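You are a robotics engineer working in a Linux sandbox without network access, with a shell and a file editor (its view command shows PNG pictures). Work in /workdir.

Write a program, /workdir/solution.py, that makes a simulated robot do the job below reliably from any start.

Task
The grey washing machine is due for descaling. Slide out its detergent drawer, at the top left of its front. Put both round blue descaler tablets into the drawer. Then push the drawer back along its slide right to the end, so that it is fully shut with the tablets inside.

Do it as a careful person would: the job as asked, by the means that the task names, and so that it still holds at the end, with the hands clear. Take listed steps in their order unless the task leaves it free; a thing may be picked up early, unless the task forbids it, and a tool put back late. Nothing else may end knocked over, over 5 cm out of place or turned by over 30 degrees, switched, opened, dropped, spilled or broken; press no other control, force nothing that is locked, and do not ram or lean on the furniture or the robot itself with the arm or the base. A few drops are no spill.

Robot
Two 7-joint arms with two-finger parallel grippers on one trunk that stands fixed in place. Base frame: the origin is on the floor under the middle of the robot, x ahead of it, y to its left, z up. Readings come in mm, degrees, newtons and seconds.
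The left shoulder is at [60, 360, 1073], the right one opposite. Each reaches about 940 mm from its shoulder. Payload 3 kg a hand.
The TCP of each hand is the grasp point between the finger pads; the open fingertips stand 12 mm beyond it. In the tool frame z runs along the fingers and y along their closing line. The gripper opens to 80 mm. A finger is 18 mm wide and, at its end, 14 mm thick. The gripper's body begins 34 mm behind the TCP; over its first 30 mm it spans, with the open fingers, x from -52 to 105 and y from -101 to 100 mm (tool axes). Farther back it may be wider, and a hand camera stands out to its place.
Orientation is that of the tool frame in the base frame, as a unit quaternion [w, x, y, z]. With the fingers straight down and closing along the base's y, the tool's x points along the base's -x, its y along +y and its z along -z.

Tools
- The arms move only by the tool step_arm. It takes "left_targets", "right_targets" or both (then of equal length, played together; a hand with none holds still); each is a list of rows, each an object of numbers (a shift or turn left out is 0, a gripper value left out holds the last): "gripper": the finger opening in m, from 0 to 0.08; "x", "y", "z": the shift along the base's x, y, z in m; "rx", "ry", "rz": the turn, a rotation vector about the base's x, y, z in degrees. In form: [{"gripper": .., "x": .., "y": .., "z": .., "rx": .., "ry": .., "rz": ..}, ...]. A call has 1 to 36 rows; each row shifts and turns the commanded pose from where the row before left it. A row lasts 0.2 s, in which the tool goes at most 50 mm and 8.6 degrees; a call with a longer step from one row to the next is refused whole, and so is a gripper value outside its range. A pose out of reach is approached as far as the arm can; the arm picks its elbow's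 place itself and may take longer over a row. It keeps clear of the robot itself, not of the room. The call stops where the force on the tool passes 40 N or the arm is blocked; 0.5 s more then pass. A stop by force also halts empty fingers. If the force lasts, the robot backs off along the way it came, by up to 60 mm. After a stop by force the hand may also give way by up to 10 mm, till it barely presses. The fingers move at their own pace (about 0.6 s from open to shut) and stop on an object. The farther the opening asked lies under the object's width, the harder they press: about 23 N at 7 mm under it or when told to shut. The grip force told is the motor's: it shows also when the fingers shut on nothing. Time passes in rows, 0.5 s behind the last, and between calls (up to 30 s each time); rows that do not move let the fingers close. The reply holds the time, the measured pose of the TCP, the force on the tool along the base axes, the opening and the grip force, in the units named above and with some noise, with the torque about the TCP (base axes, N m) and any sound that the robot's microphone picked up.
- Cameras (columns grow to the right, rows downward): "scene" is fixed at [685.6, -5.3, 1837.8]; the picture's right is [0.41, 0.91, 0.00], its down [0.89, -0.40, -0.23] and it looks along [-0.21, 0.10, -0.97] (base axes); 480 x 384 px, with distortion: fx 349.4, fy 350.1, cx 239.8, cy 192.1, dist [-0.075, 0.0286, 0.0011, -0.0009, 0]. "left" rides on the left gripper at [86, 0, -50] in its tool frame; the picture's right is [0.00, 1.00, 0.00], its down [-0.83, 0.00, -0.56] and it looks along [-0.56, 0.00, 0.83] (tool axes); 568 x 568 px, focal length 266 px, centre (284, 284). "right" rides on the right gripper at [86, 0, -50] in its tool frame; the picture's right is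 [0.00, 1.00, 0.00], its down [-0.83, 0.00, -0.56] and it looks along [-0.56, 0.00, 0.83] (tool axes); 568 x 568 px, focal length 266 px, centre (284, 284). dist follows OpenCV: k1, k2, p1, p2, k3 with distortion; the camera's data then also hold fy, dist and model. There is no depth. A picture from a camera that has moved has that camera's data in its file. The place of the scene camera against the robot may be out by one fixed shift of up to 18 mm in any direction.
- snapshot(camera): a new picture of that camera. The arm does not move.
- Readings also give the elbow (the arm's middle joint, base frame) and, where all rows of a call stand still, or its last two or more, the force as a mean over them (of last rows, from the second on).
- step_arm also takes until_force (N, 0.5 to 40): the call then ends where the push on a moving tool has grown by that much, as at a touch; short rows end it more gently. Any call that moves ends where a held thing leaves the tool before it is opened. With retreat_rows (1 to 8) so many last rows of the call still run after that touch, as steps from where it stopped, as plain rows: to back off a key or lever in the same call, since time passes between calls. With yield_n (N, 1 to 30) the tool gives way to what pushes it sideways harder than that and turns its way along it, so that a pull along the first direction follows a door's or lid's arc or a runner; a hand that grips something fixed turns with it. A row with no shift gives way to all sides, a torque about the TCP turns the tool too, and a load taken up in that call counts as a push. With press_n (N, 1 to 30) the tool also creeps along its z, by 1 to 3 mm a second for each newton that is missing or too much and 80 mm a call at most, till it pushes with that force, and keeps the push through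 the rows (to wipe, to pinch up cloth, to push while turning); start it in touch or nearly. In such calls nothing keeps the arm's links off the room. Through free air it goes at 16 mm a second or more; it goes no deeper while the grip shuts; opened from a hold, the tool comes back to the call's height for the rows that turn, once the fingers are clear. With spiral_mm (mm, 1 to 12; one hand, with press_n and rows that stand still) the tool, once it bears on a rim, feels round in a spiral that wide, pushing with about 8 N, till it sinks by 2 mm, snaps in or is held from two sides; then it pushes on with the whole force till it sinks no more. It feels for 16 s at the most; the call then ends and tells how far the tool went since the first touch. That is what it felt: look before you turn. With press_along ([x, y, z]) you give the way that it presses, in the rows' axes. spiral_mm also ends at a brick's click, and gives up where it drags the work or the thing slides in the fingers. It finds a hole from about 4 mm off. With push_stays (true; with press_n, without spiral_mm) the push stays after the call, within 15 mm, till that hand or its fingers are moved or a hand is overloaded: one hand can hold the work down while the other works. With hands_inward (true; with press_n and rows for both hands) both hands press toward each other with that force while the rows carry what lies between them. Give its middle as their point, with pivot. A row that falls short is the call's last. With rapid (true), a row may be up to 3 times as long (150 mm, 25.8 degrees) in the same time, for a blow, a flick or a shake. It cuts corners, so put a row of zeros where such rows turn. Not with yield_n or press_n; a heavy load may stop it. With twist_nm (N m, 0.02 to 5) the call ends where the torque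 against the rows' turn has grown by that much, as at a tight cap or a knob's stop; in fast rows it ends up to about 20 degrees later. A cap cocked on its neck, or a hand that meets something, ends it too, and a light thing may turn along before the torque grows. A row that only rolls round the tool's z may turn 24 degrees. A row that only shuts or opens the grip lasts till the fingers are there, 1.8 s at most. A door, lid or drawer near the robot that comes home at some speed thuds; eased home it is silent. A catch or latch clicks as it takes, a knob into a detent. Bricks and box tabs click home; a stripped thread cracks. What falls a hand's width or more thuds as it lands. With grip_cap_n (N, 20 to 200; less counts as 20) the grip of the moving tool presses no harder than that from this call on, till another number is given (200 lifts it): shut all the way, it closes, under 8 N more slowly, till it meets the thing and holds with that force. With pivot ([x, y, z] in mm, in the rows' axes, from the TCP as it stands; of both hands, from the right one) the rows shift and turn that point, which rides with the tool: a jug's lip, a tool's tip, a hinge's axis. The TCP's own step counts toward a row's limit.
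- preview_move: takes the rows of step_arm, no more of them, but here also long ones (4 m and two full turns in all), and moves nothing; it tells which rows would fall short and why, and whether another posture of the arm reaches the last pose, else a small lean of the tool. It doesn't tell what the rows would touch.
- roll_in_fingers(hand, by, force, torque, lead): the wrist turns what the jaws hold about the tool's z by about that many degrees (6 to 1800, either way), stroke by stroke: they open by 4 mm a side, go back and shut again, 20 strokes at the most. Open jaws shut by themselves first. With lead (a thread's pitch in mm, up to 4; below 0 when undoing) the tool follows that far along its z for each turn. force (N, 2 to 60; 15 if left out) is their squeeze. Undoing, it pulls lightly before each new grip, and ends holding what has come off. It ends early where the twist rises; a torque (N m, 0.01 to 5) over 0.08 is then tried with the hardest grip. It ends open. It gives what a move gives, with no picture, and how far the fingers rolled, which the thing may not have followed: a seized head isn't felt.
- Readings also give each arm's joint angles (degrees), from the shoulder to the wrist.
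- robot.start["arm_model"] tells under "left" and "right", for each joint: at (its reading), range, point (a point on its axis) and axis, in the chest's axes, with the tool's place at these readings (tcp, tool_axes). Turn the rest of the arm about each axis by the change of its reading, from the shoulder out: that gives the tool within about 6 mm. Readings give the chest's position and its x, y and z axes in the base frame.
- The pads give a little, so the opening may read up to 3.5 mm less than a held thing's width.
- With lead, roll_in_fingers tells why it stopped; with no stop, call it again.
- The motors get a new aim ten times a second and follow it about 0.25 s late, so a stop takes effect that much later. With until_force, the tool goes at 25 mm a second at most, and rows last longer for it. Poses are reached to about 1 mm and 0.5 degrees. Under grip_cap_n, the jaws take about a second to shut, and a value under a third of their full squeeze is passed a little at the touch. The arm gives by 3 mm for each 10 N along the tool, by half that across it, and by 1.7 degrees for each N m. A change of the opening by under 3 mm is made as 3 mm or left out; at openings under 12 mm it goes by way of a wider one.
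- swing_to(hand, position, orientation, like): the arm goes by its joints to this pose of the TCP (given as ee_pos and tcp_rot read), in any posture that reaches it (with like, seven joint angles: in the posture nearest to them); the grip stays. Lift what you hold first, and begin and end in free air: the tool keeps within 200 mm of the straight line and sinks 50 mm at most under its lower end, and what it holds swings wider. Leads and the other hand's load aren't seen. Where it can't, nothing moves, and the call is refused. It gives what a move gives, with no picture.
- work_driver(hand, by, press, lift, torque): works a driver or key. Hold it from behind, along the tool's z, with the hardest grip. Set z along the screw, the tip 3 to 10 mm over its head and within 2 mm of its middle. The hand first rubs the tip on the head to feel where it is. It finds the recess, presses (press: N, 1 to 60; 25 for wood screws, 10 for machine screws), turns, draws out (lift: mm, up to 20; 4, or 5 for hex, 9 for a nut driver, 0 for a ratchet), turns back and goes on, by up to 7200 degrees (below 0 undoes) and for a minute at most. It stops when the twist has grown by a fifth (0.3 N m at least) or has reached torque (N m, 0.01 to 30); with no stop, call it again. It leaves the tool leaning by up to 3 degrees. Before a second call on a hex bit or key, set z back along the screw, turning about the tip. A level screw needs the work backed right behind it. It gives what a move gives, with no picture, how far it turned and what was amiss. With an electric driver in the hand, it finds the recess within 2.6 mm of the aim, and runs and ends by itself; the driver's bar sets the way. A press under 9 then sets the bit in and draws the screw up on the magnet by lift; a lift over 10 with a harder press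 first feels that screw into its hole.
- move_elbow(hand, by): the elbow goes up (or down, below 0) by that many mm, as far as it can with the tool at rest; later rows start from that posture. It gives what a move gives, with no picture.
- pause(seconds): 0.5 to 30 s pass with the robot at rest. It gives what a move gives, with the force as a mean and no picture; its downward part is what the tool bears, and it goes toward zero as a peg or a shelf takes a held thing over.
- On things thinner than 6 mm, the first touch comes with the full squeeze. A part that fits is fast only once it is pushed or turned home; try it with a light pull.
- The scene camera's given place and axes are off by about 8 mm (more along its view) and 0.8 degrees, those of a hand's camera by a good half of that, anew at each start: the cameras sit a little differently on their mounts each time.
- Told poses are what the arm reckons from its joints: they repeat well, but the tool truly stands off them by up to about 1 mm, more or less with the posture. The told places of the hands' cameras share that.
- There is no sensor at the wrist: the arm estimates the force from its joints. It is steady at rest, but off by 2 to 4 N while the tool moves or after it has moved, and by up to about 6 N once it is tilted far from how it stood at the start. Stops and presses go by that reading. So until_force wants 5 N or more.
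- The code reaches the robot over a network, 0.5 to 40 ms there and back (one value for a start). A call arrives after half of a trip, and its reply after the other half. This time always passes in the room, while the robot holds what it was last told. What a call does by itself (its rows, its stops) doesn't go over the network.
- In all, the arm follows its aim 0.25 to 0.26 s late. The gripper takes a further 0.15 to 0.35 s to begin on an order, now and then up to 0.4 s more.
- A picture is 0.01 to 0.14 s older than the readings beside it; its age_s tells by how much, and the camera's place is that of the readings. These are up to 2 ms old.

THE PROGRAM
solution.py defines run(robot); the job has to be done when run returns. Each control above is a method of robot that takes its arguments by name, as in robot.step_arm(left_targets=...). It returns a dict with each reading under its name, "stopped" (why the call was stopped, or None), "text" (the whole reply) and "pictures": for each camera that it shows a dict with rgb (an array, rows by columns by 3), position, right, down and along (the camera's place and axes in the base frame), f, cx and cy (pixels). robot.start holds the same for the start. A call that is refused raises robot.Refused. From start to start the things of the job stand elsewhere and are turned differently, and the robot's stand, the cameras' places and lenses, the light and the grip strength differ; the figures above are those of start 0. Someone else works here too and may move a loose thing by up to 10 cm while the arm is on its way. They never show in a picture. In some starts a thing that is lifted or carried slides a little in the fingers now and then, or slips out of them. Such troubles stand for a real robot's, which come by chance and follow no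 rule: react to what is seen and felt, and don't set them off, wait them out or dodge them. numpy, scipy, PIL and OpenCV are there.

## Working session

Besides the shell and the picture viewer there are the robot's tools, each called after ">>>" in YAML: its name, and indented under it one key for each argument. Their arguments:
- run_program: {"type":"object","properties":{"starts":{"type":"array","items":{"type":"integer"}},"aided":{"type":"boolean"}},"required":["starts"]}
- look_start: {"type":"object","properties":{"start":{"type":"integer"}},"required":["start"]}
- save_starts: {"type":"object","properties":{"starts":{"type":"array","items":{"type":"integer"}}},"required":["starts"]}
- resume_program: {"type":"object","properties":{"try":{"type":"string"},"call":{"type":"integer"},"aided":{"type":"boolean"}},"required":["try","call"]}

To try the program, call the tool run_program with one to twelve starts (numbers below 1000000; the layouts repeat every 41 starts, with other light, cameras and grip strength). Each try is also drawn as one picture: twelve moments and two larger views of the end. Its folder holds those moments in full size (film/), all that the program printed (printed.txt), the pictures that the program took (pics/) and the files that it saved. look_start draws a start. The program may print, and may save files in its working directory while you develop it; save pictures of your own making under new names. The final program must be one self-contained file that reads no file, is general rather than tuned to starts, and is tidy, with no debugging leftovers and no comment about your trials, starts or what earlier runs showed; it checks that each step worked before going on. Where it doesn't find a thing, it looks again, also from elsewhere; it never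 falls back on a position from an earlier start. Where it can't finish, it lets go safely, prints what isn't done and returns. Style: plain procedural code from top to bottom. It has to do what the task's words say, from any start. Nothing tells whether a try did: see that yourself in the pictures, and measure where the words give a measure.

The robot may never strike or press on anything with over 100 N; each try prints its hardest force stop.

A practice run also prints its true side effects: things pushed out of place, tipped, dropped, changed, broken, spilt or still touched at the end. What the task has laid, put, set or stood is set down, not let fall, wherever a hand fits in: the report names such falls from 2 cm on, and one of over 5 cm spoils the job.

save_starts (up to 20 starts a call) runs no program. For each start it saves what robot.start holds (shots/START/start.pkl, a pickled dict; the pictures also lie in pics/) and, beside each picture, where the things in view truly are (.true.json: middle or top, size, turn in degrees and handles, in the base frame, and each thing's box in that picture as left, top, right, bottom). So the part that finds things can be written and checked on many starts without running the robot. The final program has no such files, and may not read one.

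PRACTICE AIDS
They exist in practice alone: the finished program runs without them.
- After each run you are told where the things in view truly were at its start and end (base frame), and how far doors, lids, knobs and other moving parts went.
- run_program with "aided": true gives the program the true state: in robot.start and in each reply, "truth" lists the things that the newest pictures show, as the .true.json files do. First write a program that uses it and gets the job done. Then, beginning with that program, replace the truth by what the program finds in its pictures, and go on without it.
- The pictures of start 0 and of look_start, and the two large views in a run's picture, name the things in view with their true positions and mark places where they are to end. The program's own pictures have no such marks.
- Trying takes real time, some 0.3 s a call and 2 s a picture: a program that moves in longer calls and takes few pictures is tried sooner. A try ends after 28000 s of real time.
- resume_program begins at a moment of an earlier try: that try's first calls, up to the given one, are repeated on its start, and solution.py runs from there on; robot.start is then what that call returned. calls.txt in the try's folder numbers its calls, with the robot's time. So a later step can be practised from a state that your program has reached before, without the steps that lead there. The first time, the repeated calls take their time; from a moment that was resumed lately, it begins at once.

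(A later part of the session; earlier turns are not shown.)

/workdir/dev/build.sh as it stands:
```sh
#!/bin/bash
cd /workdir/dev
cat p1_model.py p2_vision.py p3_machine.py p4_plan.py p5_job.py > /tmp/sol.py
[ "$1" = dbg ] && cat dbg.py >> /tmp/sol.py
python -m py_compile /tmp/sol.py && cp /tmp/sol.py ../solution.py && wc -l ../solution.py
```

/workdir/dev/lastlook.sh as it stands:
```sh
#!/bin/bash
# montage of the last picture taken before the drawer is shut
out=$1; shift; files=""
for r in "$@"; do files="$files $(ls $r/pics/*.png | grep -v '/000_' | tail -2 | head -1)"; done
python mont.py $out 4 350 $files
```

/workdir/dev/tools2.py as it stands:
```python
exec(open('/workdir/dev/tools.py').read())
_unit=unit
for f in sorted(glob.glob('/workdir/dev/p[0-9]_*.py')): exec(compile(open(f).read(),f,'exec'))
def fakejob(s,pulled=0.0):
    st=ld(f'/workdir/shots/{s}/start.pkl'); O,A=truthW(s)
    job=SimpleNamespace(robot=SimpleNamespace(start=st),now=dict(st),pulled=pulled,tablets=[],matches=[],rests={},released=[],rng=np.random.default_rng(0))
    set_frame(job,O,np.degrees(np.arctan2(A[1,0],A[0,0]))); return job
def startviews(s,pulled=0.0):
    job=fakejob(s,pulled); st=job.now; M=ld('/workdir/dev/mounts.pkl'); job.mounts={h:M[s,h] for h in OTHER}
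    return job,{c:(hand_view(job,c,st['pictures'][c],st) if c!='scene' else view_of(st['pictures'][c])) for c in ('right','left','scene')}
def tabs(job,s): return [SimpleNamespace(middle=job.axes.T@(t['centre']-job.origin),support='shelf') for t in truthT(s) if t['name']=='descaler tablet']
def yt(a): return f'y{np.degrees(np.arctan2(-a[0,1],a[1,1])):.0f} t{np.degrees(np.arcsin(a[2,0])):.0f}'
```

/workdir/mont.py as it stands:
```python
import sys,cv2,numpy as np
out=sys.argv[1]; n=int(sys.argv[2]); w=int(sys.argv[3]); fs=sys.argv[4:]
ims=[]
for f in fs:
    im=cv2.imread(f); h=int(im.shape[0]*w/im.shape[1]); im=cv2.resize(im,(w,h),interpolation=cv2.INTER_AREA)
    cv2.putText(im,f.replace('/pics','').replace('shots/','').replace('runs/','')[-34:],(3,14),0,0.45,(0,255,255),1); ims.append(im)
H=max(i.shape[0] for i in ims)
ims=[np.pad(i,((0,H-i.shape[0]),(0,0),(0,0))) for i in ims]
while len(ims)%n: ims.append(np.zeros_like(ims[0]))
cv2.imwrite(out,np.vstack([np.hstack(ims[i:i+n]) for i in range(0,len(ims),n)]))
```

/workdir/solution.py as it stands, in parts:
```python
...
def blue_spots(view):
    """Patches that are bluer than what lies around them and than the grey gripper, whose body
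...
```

```bash
cd /workdir; cat dev/p3_machine.py; dev/build.sh; grep -n "trace\|pickle\|open(" solution.py; awk 'length>100' solution.py; python -m pyflakes solution.py 2>/dev/null; cp solution.py dev/final_candidate_2.py
```

```text
# Borders between dark and bright: where they run, and the way to their brighter side.
BORDERS = [
    ((156, 156, -540, -200, 957, 957), U), ((156, 156, -200, 140, 957, 957), U),
    ((158, 158, -490, -200, 918, 918), U), ((158, 158, -200, 90, 918, 918), U),
    ((165, 290, -549, -549, 956, 956), V),
    ((226, 226, -320, 110, 978, 978), -U), ((227, 227, 119, 119, 985, 1220), V),
    ((251, 251, -328, -328, 985, 1100), U), ((251, 251, -328, -328, 1100, 1220), U),
    ((228, 250, -328, -328, 974, 974), -V),
    ((193, 193, -1100, -720, 838, 838), -U), ((195, 380, -712, -712, 838, 838), V),
    ((70, 150, -499, -499, 859, 859), V), ((40, 100, 94, 94, 861, 861), V),
    ((35, 35, -490, 90, 855, 855), UP),
    ((69, 69, -490, -200, 860, 860), U), ((61, 61, -490, -200, 860, 860), -U),
    ((69, 69, -200, 80, 860, 860), U), ((61, 61, -200, 80, 860, 860), -U),
    ((70, 150, -483, -483, 860, 860), V), ((70, 150, -489, -489, 860, 860), -V),
    ((35, 35, -84, -84, 735, 850), V), ((35, 35, -94, -94, 735, 850), -V),
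    ((35, 35, -435, -280, 832, 832), UP), ((35, 35, -440, -440, 765, 828), -V),
    ((35, 35, -275, -275, 790, 828), V),
    ((36, 36, -478, -478, 636, 682), V), ((36, 36, -436, -436, 636, 682), -V),
]
DRAWER_BORDERS = [
    ((35, 35, -65, 65, 785, 785), UP), ((35, 35, -60, 60, 761, 761), -UP),
    ((35, 35, -70, -70, 763, 782), -V), ((35, 35, 70, 70, 763, 782), V),
]
DRAWER_OUTLINE = [
    ((35, 35, -75, 75, 836, 836), UP), ((35, 35, -75, 75, 722, 722), UP),
    ((35, 35, -84, -84, 730, 828), V), ((35, 35, 84, 84, 730, 828), V),
]


def room_angle(views):
    """The angle, up to quarter turns, along which most level edges in the pictures run."""
    votes = np.zeros(180)
    for view in views:
        image = brightness(view, 1.5)
        across, down = cv2.Sobel(image, -1, 1, 0), cv2.Sobel(image, -1, 0, 1)
        rows, columns = np.nonzero((np.hypot(across, down) > 0.15) & (view.free > 0))
        a, b = across[rows, columns], down[rows, columns]
        normals = np.column_stack([a, b, -a * columns - b * rows]) @ view.lens @ view.axes.T
        angles = np.degrees(np.arctan2(normals[:, 1], normals[:, 0]))
        votes += np.bincount(np.round(2 * angles).astype(int) % 180, minlength=180)
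    return gaussian_filter1d(votes, 2, mode="wrap").argmax() / 2


def border_pairs(borders, width, count):
    """Pairs of points along the borders, one on the bright side and one on the dark."""
    return np.array([(point + width * way, point - width * way) for box, way in borders
                     for point in np.linspace(*np.reshape(box, (3, 2)).T, count)])


def border_match(views, pairs):
    """A function that tells how many pairs fit the pictures, for rows of origins and one yaw."""
    images = [np.where(view.free > 0, brightness(view, 1.2), np.nan) for view in views]

    def match(origins, yaw):
        points = np.reshape(origins, (-1, 1, 1, 3)) + pairs @ turn(UP, yaw).T
        total = 0
        for view, image in zip(views, images):
            values = sample(image, project(view, points))
            total += np.nansum(np.tanh(4 * (values[..., 0] - values[..., 1])), 1)
        return total

    return match


def best_origin(match, around, yaw, reach, step):
    """The best origin on a grid along the machine's axes: its score, its lead, and itself."""
    shifts = grid(*(np.arange(-side, side + 1, step) for side in reach), [0.0])
    origins = around + shifts @ turn(UP, yaw).T
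    scores = np.concatenate([match(origins[i:i + 500], yaw) for i in range(0, len(origins), 500)])
    best = scores.argmax()
    rivals = scores[np.linalg.norm(origins - origins[best], axis=1) > 25]
    return scores[best], scores[best] - rivals.max(initial=0), origins[best]


def machine_in(scene, hand_views):
    """Origin and yaw of the machine's frame, or None if the pictures do not show it clearly."""
    borders = BORDERS + DRAWER_BORDERS
    angle = room_angle([scene] + hand_views)
    rough = border_match([scene] + hand_views, border_pairs(borders, 9, 3))
    fits = {yaw: best_origin(rough, turn(UP, yaw) @ (600, 0, 0), yaw, (500, 1200), 12)
            for yaw in (angle - 90, angle)}
    yaw = max(fits, key=lambda yaw: fits[yaw][0])
    fine = border_match(hand_views, border_pairs(borders, 2.5, 10))
    score, lead, origin = best_origin(fine, fits[yaw][2], yaw, (25, 100), 2.5)
    return (origin, yaw) if score > 100 and lead > 15 else None


def refine_frame(job, view):
    """Fit the machine's frame to one more picture, together with all the earlier ones."""
    pairs = border_pairs(BORDERS if job.pulled else BORDERS + DRAWER_BORDERS, 1.5, 24)
    job.matches.append(border_match([view], pairs[~hidden(job, eye_of(job, view), pairs[:, 0])]))
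    best = polish(lambda x: sum(match([x[0], x[1], 0], x[2])[0] for match in job.matches),
                  np.append(job.origin[:2], job.yaw), [2, 2, 0.3])
    set_frame(job, np.append(best[:2], 0), best[2])


def drawer_in(job, view):
    """How far the drawer stands out: as it was felt, unless a picture of its front belies that."""
    if eye_of(job, view)[0] > -job.pulled:
        return job.pulled
    pulls = np.arange(0, SLIDE + 1)
    edges = border_pairs(DRAWER_BORDERS + DRAWER_OUTLINE, 1, 12).reshape(-1, 1, 12, 2, 3)
    points = (edges - pulls[:, None, None, None] * U) @ job.axes.T + job.origin
    values = sample(np.where(view.free > 0, brightness(view, 1), np.nan), project(view, points))
    scores = np.abs(np.nansum(np.tanh(12 * (values[..., 0] - values[..., 1])), 2)).sum(0)
    as_felt = scores[np.abs(pulls - job.pulled) < 6].max(initial=0)
    return pulls[scores.argmax()] if scores.max() > max(30, as_felt / 0.6) else job.pulled
1328 ../solution.py
```

>>> run_program:
  starts: [304,315,316,317,321,323,324,325,326,327]

```text
start 304: the program ran to its end; ended at 166 s after 83 calls; force stops 0; side effects: none; picture: runs/035_start304/film.png
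truly, at the start (base frame, mm): detergent drawer middle [731.0, -52.0, 763.0], slid to 0.0 (shut 0.0, open 164.0); descaler tablet middle [520.0, -445.0, 966.0], turned -137.0 degrees; descaler tablet middle [499.0, -516.0, 966.0], turned -65.0 degrees; microwave time dial middle [618.0, -346.0, 1108.0], turned to 0.0 degrees (shut 0.0, open 300.0); microwave start button middle [611.0, -364.0, 1048.0], slid to -0.0 (shut 0.0, open 3.0); microwave stop button middle [636.0, -339.0, 1048.0], slid to -0.0 (shut 0.0, open 3.0); microwave door release button middle [621.0, -349.0, 1005.0], slid to -0.0 (shut 0.0, open 10.0); bag clip middle [695.0, -334.0, 1225.0], turned -133.0 degrees; bag clip jaw middle [694.0, -335.0, 1232.0], turned to -0.0 degrees (shut 0.0, open 120.0); air freshener pot middle [534.0, -576.0, 990.0], turned -135.0 degrees; pothos plant middle [621.0, -638.0, 1116.0], turned -135.0 degrees; white storage tub middle [815.0, -365.0, 1289.0], turned -137.0 degrees; microwave door middle [787.0, -204.0, 1098.0], turned to 0.0 degrees (shut 0.0, open 88.0); laundry soap bottle middle [441.0, -641.0, 916.0], turned -125.0 degrees; dish rag middle [382.0, -555.0, 843.0], its own corners [[382.0, -509.0, 837.0], [274.0, -555.0, 838.0], [383.0, -656.0, 837.0], [474.0, -570.0, 838.0]], 75% lying open; pink strainer tub middle [842.0, -340.0, 1302.0], turned -137.0 degrees
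truly, at the end (base frame, mm): detergent drawer middle [731.0, -52.0, 763.0], slid to 0.0 (shut 0.0, open 164.0); washroom door middle [419.0, 509.0, 998.0], turned to 0.0 degrees (shut 0.0, open 88.0); laundry soap bottle middle [441.0, -641.0, 916.0], turned -125.0 degrees; kitchen tap spout middle [277.0, -1065.0, 1072.0], turned to 0.0 degrees (shut 0.0, open -45.0); air freshener pot middle [534.0, -576.0, 990.0], turned -135.0 degrees; dish rag middle [382.0, -555.0, 843.0], its own corners [[382.0, -509.0, 837.0], [274.0, -555.0, 838.0], [383.0, -656.0, 837.0], [474.0, -570.0, 838.0]], 75% lying open
truly, parts that move: detergent drawer slides from 0 (shut) to 164 (open) mm: 0 at the start, 0 to 160 on the way, 0 at the end; microwave time dial turns from 0 (shut) to 300 (open) degrees: 0 at the start, 0 to 0 on the way, 0 at the end; microwave start button slides from 0 (shut) to 3 (open) mm: -0 at the start, -0 to -0 on the way, -0 at the end; microwave stop button slides from 0 (shut) to 3 (open) mm: -0 at the start, -0 to -0 on the way, -0 at the end; microwave door release button slides from 0 (shut) to 10 (open) mm: -0 at the start, -0 to -0 on the way, -0 at the end; bag clip jaw turns from 0 (shut) to 120 (open) degrees: -0 at the start, -0 to -0 on the way, -0 at the end; microwave door turns from 0 (shut) to 88 (open) degrees: 0 at the start, 0 to 0 on the way, 0 at the end; washroom door turns from 0 (shut) to 88 (open) degrees: 0 at the start, 0 to 0 on the way, 0 at the end
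Both tablets are in the drawer and it is shut.

start 315: the program ran to its end; ended at 239 s after 115 calls; force stops 0; side effects: none; picture: runs/035_start315/film.png
truly, at the start (base frame, mm): detergent drawer middle [731.0, -52.0, 763.0], slid to 0.0 (shut 0.0, open 164.0); descaler tablet middle [528.0, -419.0, 966.0], turned 89.0 degrees; descaler tablet middle [457.0, -477.0, 966.0], turned -83.0 degrees; microwave time dial middle [618.0, -346.0, 1108.0], turned to 0.0 degrees (shut 0.0, open 300.0); bag clip jaw middle [694.0, -335.0, 1232.0], turned to -0.0 degrees (shut 0.0, open 120.0); bag clip middle [695.0, -334.0, 1225.0], turned -133.0 degrees; microwave start button middle [611.0, -364.0, 1048.0], slid to -0.0 (shut 0.0, open 3.0); microwave stop button middle [636.0, -339.0, 1048.0], slid to -0.0 (shut 0.0, open 3.0); microwave door release button middle [621.0, -349.0, 1005.0], slid to -0.0 (shut 0.0, open 10.0); air freshener pot middle [534.0, -576.0, 990.0], turned -135.0 degrees; white storage tub middle [815.0, -365.0, 1289.0], turned -137.0 degrees; pothos plant middle [621.0, -638.0, 1116.0], turned -135.0 degrees; microwave door middle [787.0, -204.0, 1098.0], turned to 0.0 degrees (shut 0.0, open 88.0); laundry soap bottle middle [441.0, -641.0, 916.0], turned -125.0 degrees; tub lid middle [921.0, -168.0, 1226.0], turned -132.0 degrees; dish rag middle [382.0, -555.0, 843.0], its own corners [[382.0, -509.0, 837.0], [274.0, -555.0, 838.0], [383.0, -656.0, 837.0], [474.0, -570.0, 838.0]], 75% lying open
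truly, at the end (base frame, mm): detergent drawer middle [731.0, -52.0, 763.0], slid to 0.0 (shut 0.0, open 164.0); washroom door middle [419.0, 509.0, 998.0], turned to 0.0 degrees (shut 0.0, open 88.0); laundry soap bottle middle [441.0, -641.0, 916.0], turned -125.0 degrees; air freshener pot middle [534.0, -576.0, 990.0], turned -135.0 degrees; kitchen tap spout middle [277.0, -1065.0, 1072.0], turned to 0.0 degrees (shut 0.0, open -45.0); dish rag middle [382.0, -555.0, 843.0], its own corners [[382.0, -509.0, 837.0], [274.0, -555.0, 838.0], [383.0, -656.0, 837.0], [474.0, -570.0, 838.0]], 75% lying open
truly, parts that move: detergent drawer slides from 0 (shut) to 164 (open) mm: 0 at the start, 0 to 160 on the way, 0 at the end; microwave time dial turns from 0 (shut) to 300 (open) degrees: 0 at the start, 0 to 0 on the way, 0 at the end; bag clip jaw turns from 0 (shut) to 120 (open) degrees: -0 at the start, -0 to -0 on the way, -0 at the end; microwave start button slides from 0 (shut) to 3 (open) mm: -0 at the start, -0 to -0 on the way, -0 at the end; microwave stop button slides from 0 (shut) to 3 (open) mm: -0 at the start, -0 to -0 on the way, -0 at the end; microwave door release button slides from 0 (shut) to 10 (open) mm: -0 at the start, -0 to -0 on the way, -0 at the end; microwave door turns from 0 (shut) to 88 (open) degrees: 0 at the start, 0 to 0 on the way, 0 at the end; washroom door turns from 0 (shut) to 88 (open) degrees: 0 at the start, 0 to 0 on the way, 0 at the end
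Both tablets are in the drawer and it is shut.

start 316: the program ran to its end; ended at 205 s after 100 calls; force stops 0; side effects: none; picture: runs/035_start316/film.png
truly, at the start (base frame, mm): detergent drawer middle [766.0, -158.0, 763.0], slid to 0.0 (shut 0.0, open 164.0); descaler tablet middle [550.0, -516.0, 966.0], turned -7.0 degrees; descaler tablet middle [582.0, -593.0, 966.0], turned 135.0 degrees; microwave time dial middle [653.0, -452.0, 1108.0], turned to 0.0 degrees (shut 0.0, open 300.0); microwave start button middle [646.0, -471.0, 1048.0], slid to -0.0 (shut 0.0, open 3.0); microwave stop button middle [671.0, -445.0, 1048.0], slid to -0.0 (shut 0.0, open 3.0); microwave door release button middle [656.0, -455.0, 1005.0], slid to -0.0 (shut 0.0, open 10.0); bag clip middle [730.0, -441.0, 1225.0], turned -133.0 degrees; bag clip jaw middle [730.0, -441.0, 1232.0], turned to -0.0 degrees (shut 0.0, open 120.0); air freshener pot middle [569.0, -682.0, 990.0], turned -135.0 degrees; dish rag middle [417.0, -661.0, 843.0], its own corners [[417.0, -616.0, 837.0], [310.0, -661.0, 838.0], [418.0, -762.0, 837.0], [509.0, -676.0, 838.0]], 75% lying open; microwave door middle [822.0, -310.0, 1098.0], turned to 0.0 degrees (shut 0.0, open 88.0); laundry soap bottle middle [476.0, -747.0, 916.0], turned -125.0 degrees; pothos plant middle [657.0, -744.0, 1116.0], turned -135.0 degrees; washing machine programme dial middle [588.0, -232.0, 792.0], turned to 0.0 degrees (shut 0.0, open 250.0)
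truly, at the end (base frame, mm): detergent drawer middle [766.0, -158.0, 763.0], slid to 0.0 (shut 0.0, open 164.0); washroom door middle [455.0, 403.0, 998.0], turned to 0.0 degrees (shut 0.0, open 88.0); laundry soap bottle middle [476.0, -747.0, 916.0], turned -125.0 degrees; dish rag middle [417.0, -661.0, 843.0], its own corners [[417.0, -616.0, 837.0], [310.0, -661.0, 838.0], [418.0, -762.0, 837.0], [509.0, -676.0, 838.0]], 75% lying open; air freshener pot middle [569.0, -682.0, 990.0], turned -135.0 degrees
truly, parts that move: detergent drawer slides from 0 (shut) to 164 (open) mm: 0 at the start, 0 to 159.3 on the way, 0 at the end; microwave time dial turns from 0 (shut) to 300 (open) degrees: 0 at the start, 0 to 0 on the way, 0 at the end; microwave start button slides from 0 (shut) to 3 (open) mm: -0 at the start, -0 to -0 on the way, -0 at the end; microwave stop button slides from 0 (shut) to 3 (open) mm: -0 at the start, -0 to -0 on the way, -0 at the end; microwave door release button slides from 0 (shut) to 10 (open) mm: -0 at the start, -0 to -0 on the way, -0 at the end; bag clip jaw turns from 0 (shut) to 120 (open) degrees: -0 at the start, -0 to -0 on the way, -0 at the end; microwave door turns from 0 (shut) to 88 (open) degrees: 0 at the start, 0 to 0 on the way, 0 at the end; washing machine programme dial turns from 0 (shut) to 250 (open) degrees: 0 at the start, 0 to 0 on the way, 0 at the end
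Both tablets are in the drawer and it is shut.

start 317: the program ran to its end; ended at 191 s after 93 calls; force stops 0; side effects: none; picture: runs/035_start317/film.png
truly, at the start (base frame, mm): detergent drawer middle [696.0, -17.0, 763.0], slid to 0.0 (shut 0.0, open 164.0); descaler tablet middle [525.0, -364.0, 966.0], turned -67.0 degrees; descaler tablet middle [405.0, -453.0, 966.0], turned 149.0 degrees; microwave time dial middle [582.0, -310.0, 1108.0], turned to 0.0 degrees (shut 0.0, open 300.0); microwave start button middle [575.0, -329.0, 1048.0], slid to -0.0 (shut 0.0, open 3.0); bag clip middle [660.0, -299.0, 1225.0], turned -133.0 degrees; bag clip jaw middle [659.0, -300.0, 1232.0], turned to -0.0 degrees (shut 0.0, open 120.0); microwave stop button middle [601.0, -304.0, 1048.0], slid to -0.0 (shut 0.0, open 3.0); microwave door release button middle [585.0, -313.0, 1005.0], slid to -0.0 (shut 0.0, open 10.0); air freshener pot middle [499.0, -541.0, 990.0], turned -135.0 degrees; white storage tub middle [780.0, -330.0, 1289.0], turned -137.0 degrees; pothos plant middle [586.0, -602.0, 1116.0], turned -135.0 degrees; pink strainer tub middle [807.0, -305.0, 1302.0], turned -137.0 degrees; microwave door middle [752.0, -169.0, 1098.0], turned to 0.0 degrees (shut 0.0, open 88.0); tub lid middle [885.0, -133.0, 1226.0], turned -132.0 degrees; laundry soap bottle middle [405.0, -606.0, 916.0], turned -125.0 degrees
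truly, at the end (base frame, mm): detergent drawer middle [696.0, -17.0, 763.0], slid to 0.0 (shut 0.0, open 164.0); washroom door middle [384.0, 544.0, 998.0], turned to 0.0 degrees (shut 0.0, open 88.0); dish rag middle [346.0, -520.0, 843.0], its own corners [[347.0, -474.0, 837.0], [239.0, -520.0, 838.0], [348.0, -620.0, 837.0], [438.0, -534.0, 838.0]], 75% lying open; laundry soap bottle middle [405.0, -606.0, 916.0], turned -125.0 degrees; air freshener pot middle [499.0, -541.0, 990.0], turned -135.0 degrees
truly, parts that move: detergent drawer slides from 0 (shut) to 164 (open) mm: 0 at the start, 0 to 158.3 on the way, 0 at the end; microwave time dial turns from 0 (shut) to 300 (open) degrees: 0 at the start, 0 to 0 on the way, 0 at the end; microwave start button slides from 0 (shut) to 3 (open) mm: -0 at the start, -0 to -0 on the way, -0 at the end; bag clip jaw turns from 0 (shut) to 120 (open) degrees: -0 at the start, -0 to -0 on the way, -0 at the end; microwave stop button slides from 0 (shut) to 3 (open) mm: -0 at the start, -0 to -0 on the way, -0 at the end; microwave door release button slides from 0 (shut) to 10 (open) mm: -0 at the start, -0 to -0 on the way, -0 at the end; microwave door turns from 0 (shut) to 88 (open) degrees: 0 at the start, 0 to 0 on the way, 0 at the end; washroom door turns from 0 (shut) to 88 (open) degrees: 0 at the start, 0 to 0 on the way, 0 at the end
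Both tablets are in the drawer and it is shut.

start 321: the program ran to its end; ended at 219 s after 99 calls; force stops 0; side effects: none; picture: runs/035_start321/film.png
truly, at the start (base frame, mm): detergent drawer middle [731.0, 19.0, 763.0], slid to 0.0 (shut 0.0, open 164.0); descaler tablet middle [540.0, -334.0, 966.0], turned 150.0 degrees; descaler tablet middle [564.0, -419.0, 966.0], turned -99.0 degrees; microwave time dial middle [617.0, -275.0, 1108.0], turned to 0.0 degrees (shut 0.0, open 300.0); microwave start button middle [611.0, -294.0, 1048.0], slid to -0.0 (shut 0.0, open 3.0); bag clip jaw middle [694.0, -264.0, 1232.0], turned to -0.0 degrees (shut 0.0, open 120.0); bag clip middle [695.0, -264.0, 1225.0], turned -133.0 degrees; microwave stop button middle [636.0, -268.0, 1048.0], slid to -0.0 (shut 0.0, open 3.0); microwave door release button middle [621.0, -278.0, 1005.0], slid to -0.0 (shut 0.0, open 10.0); air freshener pot middle [534.0, -505.0, 990.0], turned -135.0 degrees; microwave door middle [787.0, -133.0, 1098.0], turned to 0.0 degrees (shut 0.0, open 88.0); pothos plant middle [621.0, -567.0, 1116.0], turned -135.0 degrees; white storage tub middle [815.0, -294.0, 1289.0], turned -137.0 degrees; pink strainer tub middle [842.0, -269.0, 1302.0], turned -137.0 degrees; tub lid middle [921.0, -97.0, 1226.0], turned -132.0 degrees; laundry soap bottle middle [441.0, -571.0, 916.0], turned -125.0 degrees
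truly, at the end (base frame, mm): detergent drawer middle [731.0, 19.0, 763.0], slid to -0.0 (shut 0.0, open 164.0); laundry soap bottle middle [441.0, -571.0, 916.0], turned -125.0 degrees; dish rag middle [382.0, -485.0, 843.0], its own corners [[382.0, -439.0, 837.0], [274.0, -485.0, 838.0], [383.0, -585.0, 837.0], [474.0, -499.0, 838.0]], 75% lying open; washroom door middle [419.0, 580.0, 998.0], turned to 0.0 degrees (shut 0.0, open 88.0); air freshener pot middle [534.0, -505.0, 990.0], turned -135.0 degrees
truly, parts that move: detergent drawer slides from 0 (shut) to 164 (open) mm: 0 at the start, 0 to 160 on the way, -0 at the end; microwave time dial turns from 0 (shut) to 300 (open) degrees: 0 at the start, 0 to 0 on the way, 0 at the end; microwave start button slides from 0 (shut) to 3 (open) mm: -0 at the start, -0 to -0 on the way, -0 at the end; bag clip jaw turns from 0 (shut) to 120 (open) degrees: -0 at the start, -0 to -0 on the way, -0 at the end; microwave stop button slides from 0 (shut) to 3 (open) mm: -0 at the start, -0 to -0 on the way, -0 at the end; microwave door release button slides from 0 (shut) to 10 (open) mm: -0 at the start, -0 to -0 on the way, -0 at the end; microwave door turns from 0 (shut) to 88 (open) degrees: 0 at the start, 0 to 0 on the way, 0 at the end; washing machine programme dial turns from 0 (shut) to 250 (open) degrees: 0 at the start, 0 to 0 on the way, 0 at the end
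Both tablets are in the drawer and it is shut.

start 323: the program ran to its end; ended at 297 s after 141 calls; force stops 0; side effects: none; picture: runs/035_start323/film.png
truly, at the start (base frame, mm): detergent drawer middle [660.0, -52.0, 763.0], slid to 0.0 (shut 0.0, open 164.0); descaler tablet middle [452.0, -408.0, 966.0], turned -69.0 degrees; descaler tablet middle [500.0, -480.0, 966.0], turned -138.0 degrees; microwave time dial middle [547.0, -346.0, 1108.0], turned to 0.0 degrees (shut 0.0, open 300.0); bag clip jaw middle [624.0, -335.0, 1232.0], turned to -0.0 degrees (shut 0.0, open 120.0); bag clip middle [624.0, -334.0, 1225.0], turned -133.0 degrees; microwave start button middle [540.0, -364.0, 1048.0], slid to -0.0 (shut 0.0, open 3.0); microwave stop button middle [565.0, -339.0, 1048.0], slid to -0.0 (shut 0.0, open 3.0); microwave door release button middle [550.0, -349.0, 1005.0], slid to -0.0 (shut 0.0, open 10.0); air freshener pot middle [463.0, -576.0, 990.0], turned -135.0 degrees; white storage tub middle [744.0, -365.0, 1289.0], turned -137.0 degrees; pothos plant middle [551.0, -638.0, 1116.0], turned -135.0 degrees; microwave door middle [716.0, -204.0, 1098.0], turned to 0.0 degrees (shut 0.0, open 88.0); laundry soap bottle middle [370.0, -641.0, 916.0], turned -125.0 degrees; dish rag middle [311.0, -555.0, 843.0], its own corners [[311.0, -509.0, 837.0], [204.0, -555.0, 838.0], [312.0, -656.0, 837.0], [403.0, -570.0, 838.0]], 75% lying open; plastic chopping board middle [930.0, -124.0, 1108.0], turned -135.0 degrees
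truly, at the end (base frame, mm): detergent drawer middle [660.0, -52.0, 763.0], slid to 0.0 (shut 0.0, open 164.0); descaler tablet middle [666.0, -44.0, 738.0], turned -87.0 degrees; descaler tablet middle [654.0, -85.0, 738.0], turned -132.0 degrees; air freshener pot middle [463.0, -576.0, 990.0], turned -135.0 degrees; washroom door middle [348.0, 509.0, 998.0], turned to 0.0 degrees (shut 0.0, open 88.0); pothos plant middle [551.0, -638.0, 1116.0], turned -135.0 degrees; microwave time dial middle [547.0, -346.0, 1108.0], turned to 0.0 degrees (shut 0.0, open 300.0); laundry soap bottle middle [370.0, -641.0, 916.0], turned -125.0 degrees
truly, parts that move: detergent drawer slides from 0 (shut) to 164 (open) mm: 0 at the start, 0 to 160.2 on the way, 0 at the end; microwave time dial turns from 0 (shut) to 300 (open) degrees: 0 at the start, 0 to 0 on the way, 0 at the end; bag clip jaw turns from 0 (shut) to 120 (open) degrees: -0 at the start, -0 to -0 on the way, -0 at the end; microwave start button slides from 0 (shut) to 3 (open) mm: -0 at the start, -0 to -0 on the way, -0 at the end; microwave stop button slides from 0 (shut) to 3 (open) mm: -0 at the start, -0 to -0 on the way, -0 at the end; microwave door release button slides from 0 (shut) to 10 (open) mm: -0 at the start, -0 to -0 on the way, -0 at the end; microwave door turns from 0 (shut) to 88 (open) degrees: 0 at the start, 0 to 0 on the way, 0 at the end; washroom door turns from 0 (shut) to 88 (open) degrees: 0 at the start, 0 to 0 on the way, 0 at the end
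Both tablets are in the drawer and it is shut.

start 324: the program ran to its end; ended at 328 s after 154 calls; force stops 0; side effects: none; picture: runs/035_start324/film.png
truly, at the start (base frame, mm): detergent drawer middle [696.0, -17.0, 763.0], slid to 0.0 (shut 0.0, open 164.0); descaler tablet middle [506.0, -364.0, 966.0], turned 42.0 degrees; descaler tablet middle [503.0, -436.0, 966.0], turned 175.0 degrees; microwave time dial middle [582.0, -310.0, 1108.0], turned to 0.0 degrees (shut 0.0, open 300.0); microwave start button middle [575.0, -329.0, 1048.0], slid to -0.0 (shut 0.0, open 3.0); microwave stop button middle [601.0, -304.0, 1048.0], slid to -0.0 (shut 0.0, open 3.0); microwave door release button middle [585.0, -313.0, 1005.0], slid to -0.0 (shut 0.0, open 10.0); bag clip middle [660.0, -299.0, 1225.0], turned -133.0 degrees; bag clip jaw middle [659.0, -300.0, 1232.0], turned to -0.0 degrees (shut 0.0, open 120.0); air freshener pot middle [499.0, -541.0, 990.0], turned -135.0 degrees; pothos plant middle [586.0, -602.0, 1116.0], turned -135.0 degrees; microwave door middle [752.0, -169.0, 1098.0], turned to 0.0 degrees (shut 0.0, open 88.0); white storage tub middle [780.0, -330.0, 1289.0], turned -137.0 degrees; dish rag middle [346.0, -520.0, 843.0], its own corners [[347.0, -474.0, 837.0], [239.0, -520.0, 838.0], [348.0, -620.0, 837.0], [438.0, -534.0, 838.0]], 75% lying open; laundry soap bottle middle [405.0, -606.0, 916.0], turned -125.0 degrees; tub lid middle [885.0, -133.0, 1226.0], turned -132.0 degrees
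truly, at the end (base frame, mm): detergent drawer middle [696.0, -17.0, 763.0], slid to 0.0 (shut 0.0, open 164.0); descaler tablet middle [713.0, -14.0, 738.0], turned 51.0 degrees; descaler tablet middle [679.0, -21.0, 738.0], turned 175.0 degrees; washroom door middle [384.0, 544.0, 998.0], turned to 0.0 degrees (shut 0.0, open 88.0); dish rag middle [346.0, -520.0, 843.0], its own corners [[347.0, -474.0, 837.0], [239.0, -520.0, 838.0], [348.0, -620.0, 837.0], [438.0, -534.0, 838.0]], 75% lying open; laundry soap bottle middle [405.0, -606.0, 916.0], turned -125.0 degrees; air freshener pot middle [499.0, -541.0, 990.0], turned -135.0 degrees
truly, parts that move: detergent drawer slides from 0 (shut) to 164 (open) mm: 0 at the start, 0 to 160.5 on the way, 0 at the end; microwave time dial turns from 0 (shut) to 300 (open) degrees: 0 at the start, 0 to 0 on the way, 0 at the end; microwave start button slides from 0 (shut) to 3 (open) mm: -0 at the start, -0 to -0 on the way, -0 at the end; microwave stop button slides from 0 (shut) to 3 (open) mm: -0 at the start, -0 to -0 on the way, -0 at the end; microwave door release button slides from 0 (shut) to 10 (open) mm: -0 at the start, -0 to -0 on the way, -0 at the end; bag clip jaw turns from 0 (shut) to 120 (open) degrees: -0 at the start, -0 to -0 on the way, -0 at the end; microwave door turns from 0 (shut) to 88 (open) degrees: 0 at the start, 0 to 0 on the way, 0 at the end; washroom door turns from 0 (shut) to 88 (open) degrees: 0 at the start, 0 to 0 on the way, 0 at the end
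Both tablets are in the drawer and it is shut.

start 325: the program ran to its end; ended at 317 s after 159 calls; force stops 0; side effects: none; picture: runs/035_start325/film.png
truly, at the start (base frame, mm): detergent drawer middle [696.0, -17.0, 763.0], slid to 0.0 (shut 0.0, open 164.0); descaler tablet middle [501.0, -442.0, 966.0], turned -158.0 degrees; descaler tablet middle [442.0, -486.0, 966.0], turned -23.0 degrees; microwave time dial middle [582.0, -310.0, 1108.0], turned to 0.0 degrees (shut 0.0, open 300.0); microwave start button middle [575.0, -329.0, 1048.0], slid to -0.0 (shut 0.0, open 3.0); microwave stop button middle [601.0, -304.0, 1048.0], slid to -0.0 (shut 0.0, open 3.0); microwave door release button middle [585.0, -313.0, 1005.0], slid to -0.0 (shut 0.0, open 10.0); bag clip middle [660.0, -299.0, 1225.0], turned -133.0 degrees; bag clip jaw middle [659.0, -300.0, 1232.0], turned to -0.0 degrees (shut 0.0, open 120.0); air freshener pot middle [499.0, -541.0, 990.0], turned -135.0 degrees; microwave door middle [752.0, -169.0, 1098.0], turned to 0.0 degrees (shut 0.0, open 88.0); pothos plant middle [586.0, -602.0, 1116.0], turned -135.0 degrees; white storage tub middle [780.0, -330.0, 1289.0], turned -137.0 degrees; tub lid middle [885.0, -133.0, 1226.0], turned -132.0 degrees; dish rag middle [346.0, -520.0, 843.0], its own corners [[347.0, -474.0, 837.0], [239.0, -520.0, 838.0], [348.0, -620.0, 837.0], [438.0, -534.0, 838.0]], 75% lying open; laundry soap bottle middle [405.0, -606.0, 916.0], turned -125.0 degrees
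truly, at the end (base frame, mm): detergent drawer middle [696.0, -17.0, 763.0], slid to -0.0 (shut 0.0, open 164.0); descaler tablet middle [692.0, -2.0, 745.0], turned 167.0 degrees; descaler tablet middle [702.0, -24.0, 738.0], turned 8.0 degrees; washroom door middle [384.0, 544.0, 998.0], turned to 0.0 degrees (shut 0.0, open 88.0); dish rag middle [346.0, -520.0, 843.0], its own corners [[347.0, -474.0, 837.0], [239.0, -520.0, 838.0], [348.0, -620.0, 837.0], [438.0, -534.0, 838.0]], 75% lying open; laundry soap bottle middle [405.0, -606.0, 916.0], turned -125.0 degrees; air freshener pot middle [499.0, -541.0, 990.0], turned -135.0 degrees
truly, parts that move: detergent drawer slides from 0 (shut) to 164 (open) mm: 0 at the start, 0 to 160.4 on the way, -0 at the end; microwave time dial turns from 0 (shut) to 300 (open) degrees: 0 at the start, 0 to 0 on the way, 0 at the end; microwave start button slides from 0 (shut) to 3 (open) mm: -0 at the start, -0 to -0 on the way, -0 at the end; microwave stop button slides from 0 (shut) to 3 (open) mm: -0 at the start, -0 to -0 on the way, -0 at the end; microwave door release button slides from 0 (shut) to 10 (open) mm: -0 at the start, -0 to -0 on the way, -0 at the end; bag clip jaw turns from 0 (shut) to 120 (open) degrees: -0 at the start, -0 to -0 on the way, -0 at the end; microwave door turns from 0 (shut) to 88 (open) degrees: 0 at the start, 0 to 0 on the way, 0 at the end; washroom door turns from 0 (shut) to 88 (open) degrees: 0 at the start, 0 to 0 on the way, 0 at the end
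Both tablets are in the drawer and it is shut.

start 326: the program ran to its end; ended at 253 s after 132 calls; force stops 0; side effects: none; picture: runs/035_start326/film.png
truly, at the start (base frame, mm): detergent drawer middle [837.0, 125.0, 763.0], slid to 0.0 (shut 0.0, open 164.0); descaler tablet middle [693.0, -297.0, 966.0], turned -52.0 degrees; descaler tablet middle [619.0, -311.0, 966.0], turned -164.0 degrees; microwave time dial middle [723.0, -169.0, 1108.0], turned to 0.0 degrees (shut 0.0, open 300.0); bag clip jaw middle [800.0, -158.0, 1232.0], turned to -0.0 degrees (shut 0.0, open 120.0); bag clip middle [801.0, -158.0, 1225.0], turned -133.0 degrees; microwave start button middle [717.0, -188.0, 1048.0], slid to -0.0 (shut 0.0, open 3.0); microwave stop button middle [742.0, -162.0, 1048.0], slid to -0.0 (shut 0.0, open 3.0); microwave door release button middle [727.0, -172.0, 1005.0], slid to -0.0 (shut 0.0, open 10.0); air freshener pot middle [640.0, -400.0, 990.0], turned -135.0 degrees; white storage tub middle [921.0, -188.0, 1289.0], turned -137.0 degrees; pothos plant middle [727.0, -461.0, 1116.0], turned -135.0 degrees; pink strainer tub middle [948.0, -163.0, 1302.0], turned -137.0 degrees; wad of plastic bags middle [939.0, -328.0, 1257.0]; microwave door middle [893.0, -27.0, 1098.0], turned to 0.0 degrees (shut 0.0, open 88.0); washing machine programme dial middle [659.0, 51.0, 792.0], turned to 0.0 degrees (shut 0.0, open 250.0)
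truly, at the end (base frame, mm): detergent drawer middle [837.0, 125.0, 763.0], slid to -0.0 (shut 0.0, open 164.0); washroom door middle [525.0, 686.0, 998.0], turned to 0.0 degrees (shut 0.0, open 88.0); laundry soap bottle middle [547.0, -465.0, 916.0], turned -125.0 degrees
truly, parts that move: detergent drawer slides from 0 (shut) to 164 (open) mm: 0 at the start, 0 to 159.6 on the way, -0 at the end; microwave time dial turns from 0 (shut) to 300 (open) degrees: 0 at the start, 0 to 0 on the way, 0 at the end; bag clip jaw turns from 0 (shut) to 120 (open) degrees: -0 at the start, -0 to -0 on the way, -0 at the end; microwave start button slides from 0 (shut) to 3 (open) mm: -0 at the start, -0 to -0 on the way, -0 at the end; microwave stop button slides from 0 (shut) to 3 (open) mm: -0 at the start, -0 to -0 on the way, -0 at the end; microwave door release button slides from 0 (shut) to 10 (open) mm: -0 at the start, -0 to -0 on the way, -0 at the end; microwave door turns from 0 (shut) to 88 (open) degrees: 0 at the start, 0 to 0 on the way, 0 at the end; washing machine programme dial turns from 0 (shut) to 250 (open) degrees: 0 at the start, 0 to 0 on the way, 0 at the end
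Both tablets are in the drawer and it is shut.

start 327: the program ran to its end; ended at 456 s after 204 calls; force stops 0; side effects: none; picture: runs/035_start327/film.png
truly, at the start (base frame, mm): detergent drawer middle [696.0, -17.0, 763.0], slid to 0.0 (shut 0.0, open 164.0); descaler tablet middle [489.0, -350.0, 966.0], turned 152.0 degrees; descaler tablet middle [512.0, -431.0, 966.0], turned 51.0 degrees; microwave time dial middle [582.0, -310.0, 1108.0], turned to 0.0 degrees (shut 0.0, open 300.0); bag clip jaw middle [659.0, -300.0, 1232.0], turned to -0.0 degrees (shut 0.0, open 120.0); bag clip middle [660.0, -299.0, 1225.0], turned -133.0 degrees; microwave start button middle [575.0, -329.0, 1048.0], slid to -0.0 (shut 0.0, open 3.0); microwave stop button middle [601.0, -304.0, 1048.0], slid to -0.0 (shut 0.0, open 3.0); microwave door release button middle [585.0, -313.0, 1005.0], slid to -0.0 (shut 0.0, open 10.0); white storage tub middle [780.0, -330.0, 1289.0], turned -137.0 degrees; pink strainer tub middle [807.0, -305.0, 1302.0], turned -137.0 degrees; microwave door middle [752.0, -169.0, 1098.0], turned to 0.0 degrees (shut 0.0, open 88.0); air freshener pot middle [499.0, -541.0, 990.0], turned -135.0 degrees; pothos plant middle [586.0, -602.0, 1116.0], turned -135.0 degrees; tub lid middle [885.0, -133.0, 1226.0], turned -132.0 degrees; laundry soap bottle middle [405.0, -606.0, 916.0], turned -125.0 degrees
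truly, at the end (base frame, mm): detergent drawer middle [696.0, -17.0, 763.0], slid to 0.0 (shut 0.0, open 164.0); descaler tablet middle [696.0, -14.0, 738.0], turned 119.0 degrees; washroom door middle [384.0, 544.0, 998.0], turned to 0.0 degrees (shut 0.0, open 88.0); dish rag middle [346.0, -520.0, 843.0], its own corners [[347.0, -474.0, 837.0], [239.0, -520.0, 838.0], [348.0, -620.0, 837.0], [438.0, -534.0, 838.0]], 75% lying open; laundry soap bottle middle [405.0, -606.0, 916.0], turned -125.0 degrees; air freshener pot middle [499.0, -541.0, 990.0], turned -135.0 degrees
truly, parts that move: detergent drawer slides from 0 (shut) to 164 (open) mm: 0 at the start, 0 to 160.6 on the way, 0 at the end; microwave time dial turns from 0 (shut) to 300 (open) degrees: 0 at the start, 0 to 0 on the way, 0 at the end; bag clip jaw turns from 0 (shut) to 120 (open) degrees: -0 at the start, -0 to -0 on the way, -0 at the end; microwave start button slides from 0 (shut) to 3 (open) mm: -0 at the start, -0 to -0 on the way, -0 at the end; microwave stop button slides from 0 (shut) to 3 (open) mm: -0 at the start, -0 to -0 on the way, -0 at the end; microwave door release button slides from 0 (shut) to 10 (open) mm: -0 at the start, -0 to -0 on the way, -0 at the end; microwave door turns from 0 (shut) to 88 (open) degrees: 0 at the start, 0 to 0 on the way, 0 at the end; washroom door turns from 0 (shut) to 88 (open) degrees: 0 at the start, 0 to 0 on the way, 0 at the end
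Both tablets are in the drawer and it is shut.
```

```bash
cd /workdir; dev/lastlook.sh /tmp/last35.png runs/035_start*; for r in runs/035_start*; do echo $r $(ls $r/pics/*.png | wc -l) $(grep -c swing $r/calls.txt); done; ls runs/035_start327/pics/*.png | xargs -n1 basename | tr '\n' ' '; cat runs/035_start327/pics/$(ls runs/035_start327/pics | grep json | sed -n 8p) | head -c 600
```

```text
runs/035_start304 14 24
runs/035_start315 18 31
runs/035_start316 16 21
runs/035_start317 14 33
runs/035_start321 16 32
runs/035_start323 18 52
runs/035_start324 20 56
runs/035_start325 23 55
runs/035_start326 22 39
runs/035_start327 34 45
000_left.png 000_right.png 000_scene.png 012_right.png 020_right.png 038_left.png 043_left.png 051_left.png 055_left.png 061_left.png 066_left.png 073_left.png 081_left.png 092_right.png 099_right.png 108_right.png 125_right.png 134_right.png 139_right.png 145_right.png 150_right.png 157_right.png 162_right.png 168_right.png 172_right.png 179_right.png 183_right.png 189_right.png 194_right.png 202_right.png 206_right.png 212_right.png 220_right.png 231_right.png {"position": [618.5, 45.5, 968.6], "right": [0.8249, 0.5651, 0.0132], "down": [0.5005, -0.7412, 0.4472], "along": [0.2626, -0.3623, -0.8943], "f": 265.8, "cx": 284.0, "cy": 284.0, "age_s": 0.08}
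```

View /tmp/last35.png

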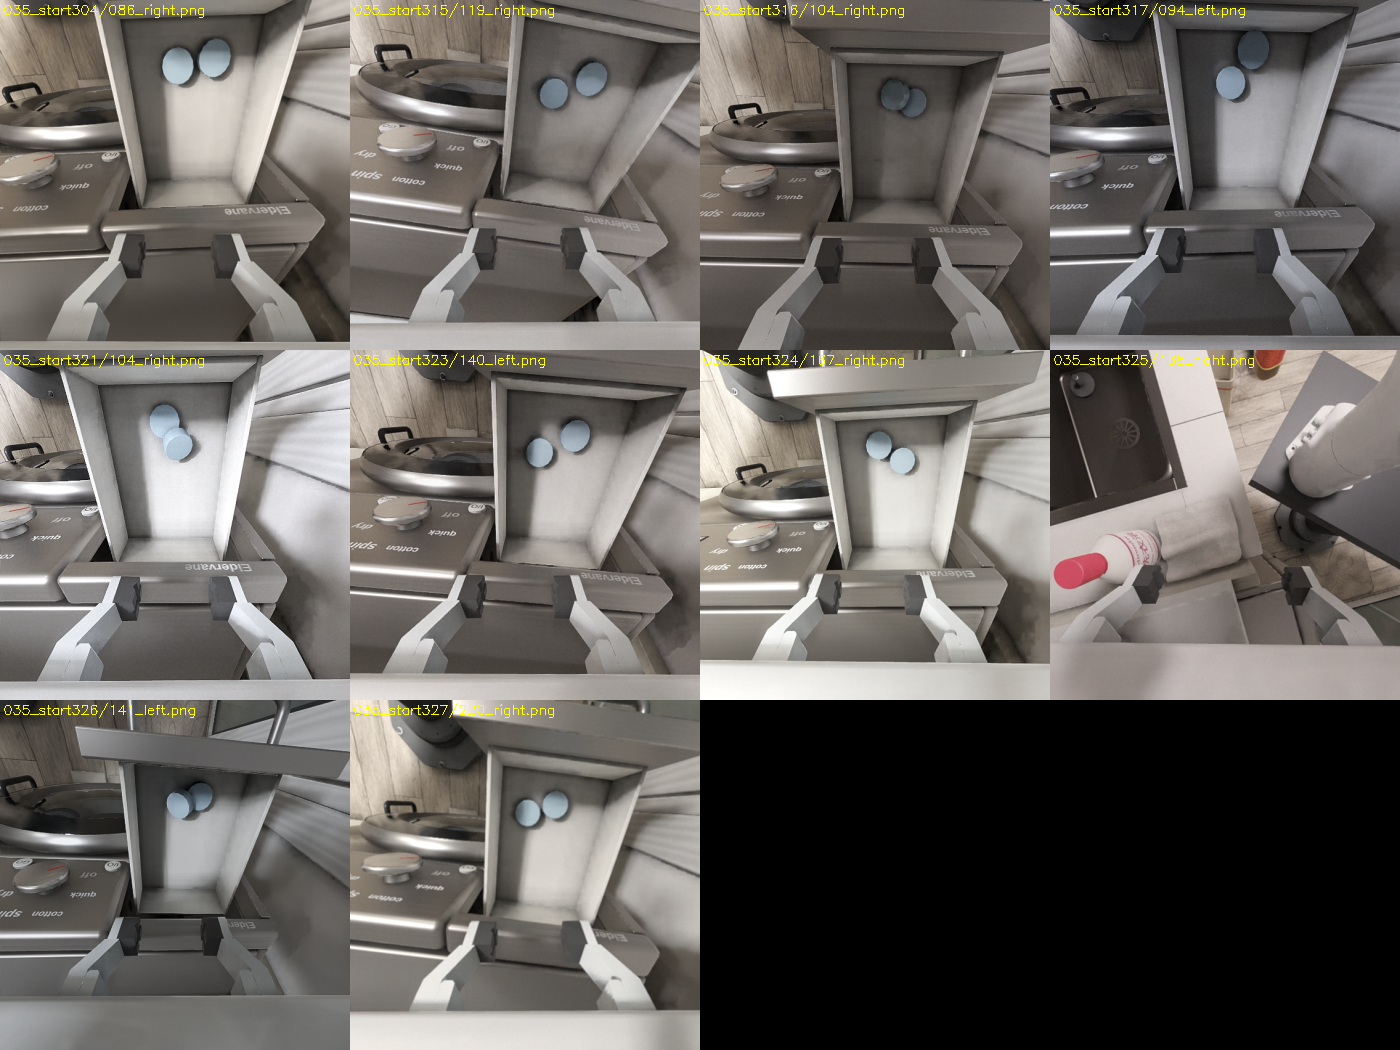

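```bash
cd /workdir; python mont.py /tmp/m327.png 8 220 $(ls runs/035_start327/pics/*.png | grep -v '/000_' | sed -n 3,30p)
```

```text
(no output)
```

View /tmp/m327.png

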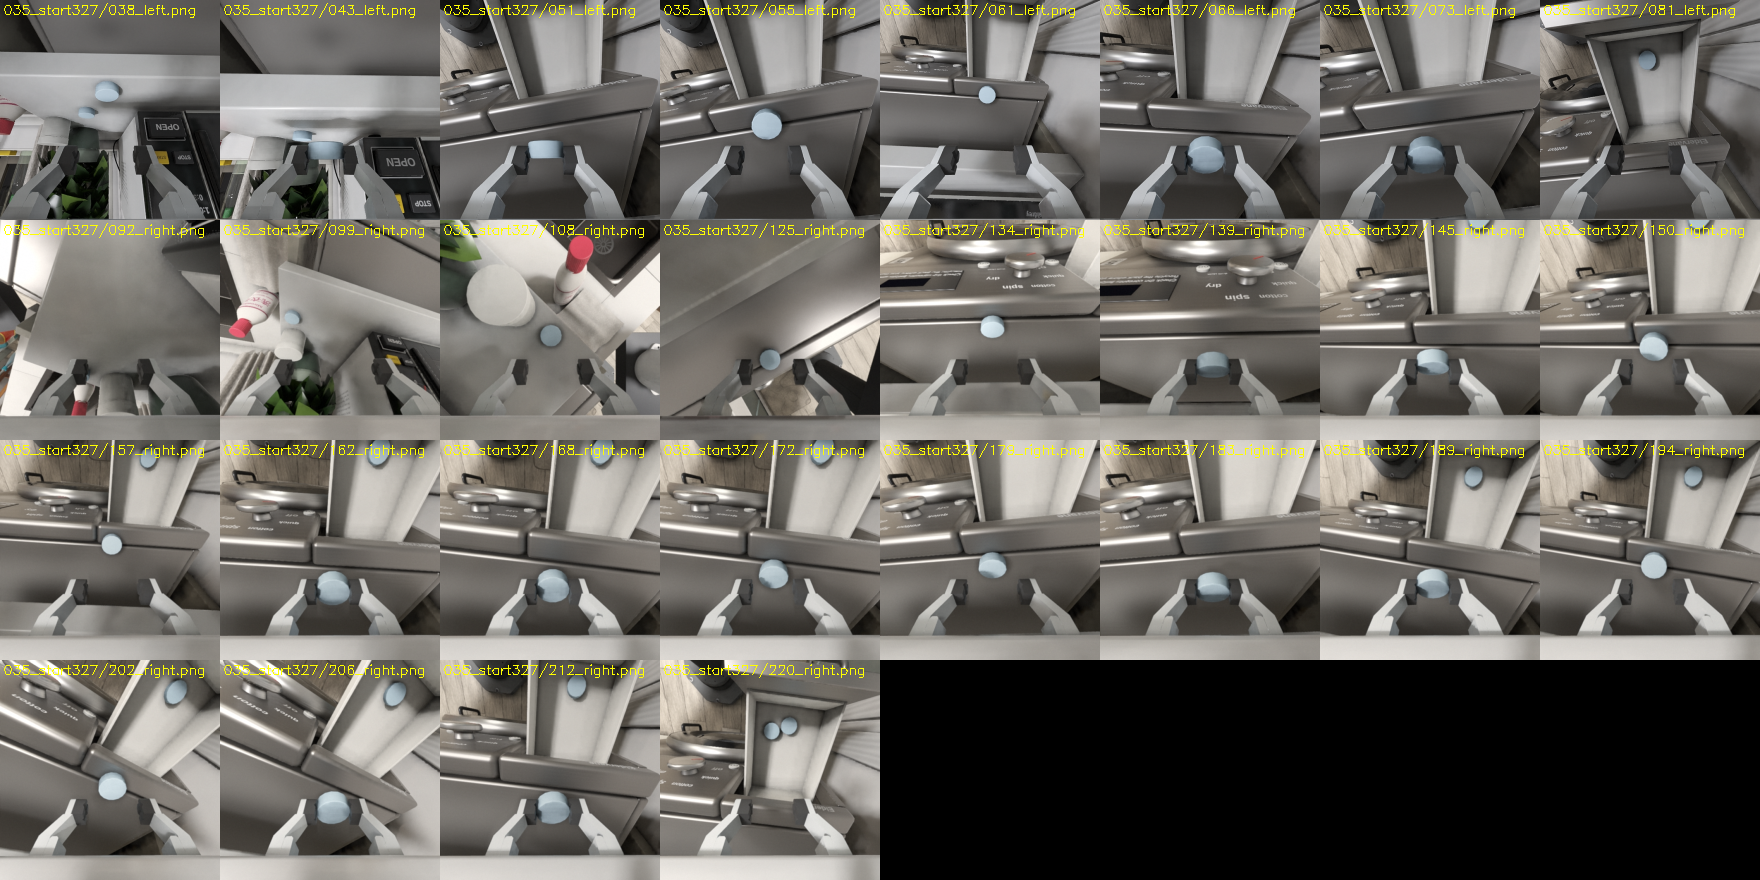

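```bash
cd /workdir; export OMP_NUM_THREADS=1 OPENBLAS_NUM_THREADS=1; cat > dev/t43.py <<'E'
exec(open('/workdir/dev/tools2.py').read())
import json,sys
from PIL import Image
for r in sorted(glob.glob(sys.argv[1])):
    out=[]
    for f in sorted(glob.glob(r+'/pics/*.png')):
        if '/000_' in f: continue
        rgb=np.array(Image.open(f).convert('RGB')); v=SimpleNamespace(rgb=rgb,free=np.ones(rgb.shape[:2],np.uint8))
        rows=[np.nonzero(s)[0].mean() for s in blue_spots(v) if s[385,284] and s.sum()>2500]
        out.append(f"{np.median(rows):.1f}" if rows else '.')
    print(r[-3:],' '.join(out))
E
python dev/t43.py '/workdir/runs/035_start*'; cmp solution.py runs/035_start304/solution.py && echo same
```

```text
304 . . . 402.7 404.1 . . 389.6 390.1 . .
315 . . . . 392.0 392.7 . . . . . 392.8 392.9 . .
316 . . . 412.2 411.4 . . 355.7 . 408.2 408.0 . .
317 . . . 384.1 384.8 . . 378.8 379.2 . .
321 . . . 382.3 384.1 . . . . 389.1 389.0 . .
323 . . . 374.1 375.4 . . . . 370.7 . 387.0 386.3 . .
324 . . . 398.4 386.0 347.2 . 385.8 385.9 . 359.4 395.5 . 387.0 386.6 . .
325 . . . . . 394.9 395.7 . . 388.3 . 397.2 396.7 . . . . . . .
326 . . . . . . . . . 366.5 367.4 . . . . 365.6 365.6 . .
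327 . . . 387.9 385.3 . . 400.2 399.5 . . . . 359.3 . 373.8 367.9 . . 383.4 376.7 . . 380.2 375.2 . . 382.4 382.1 . .
same
```

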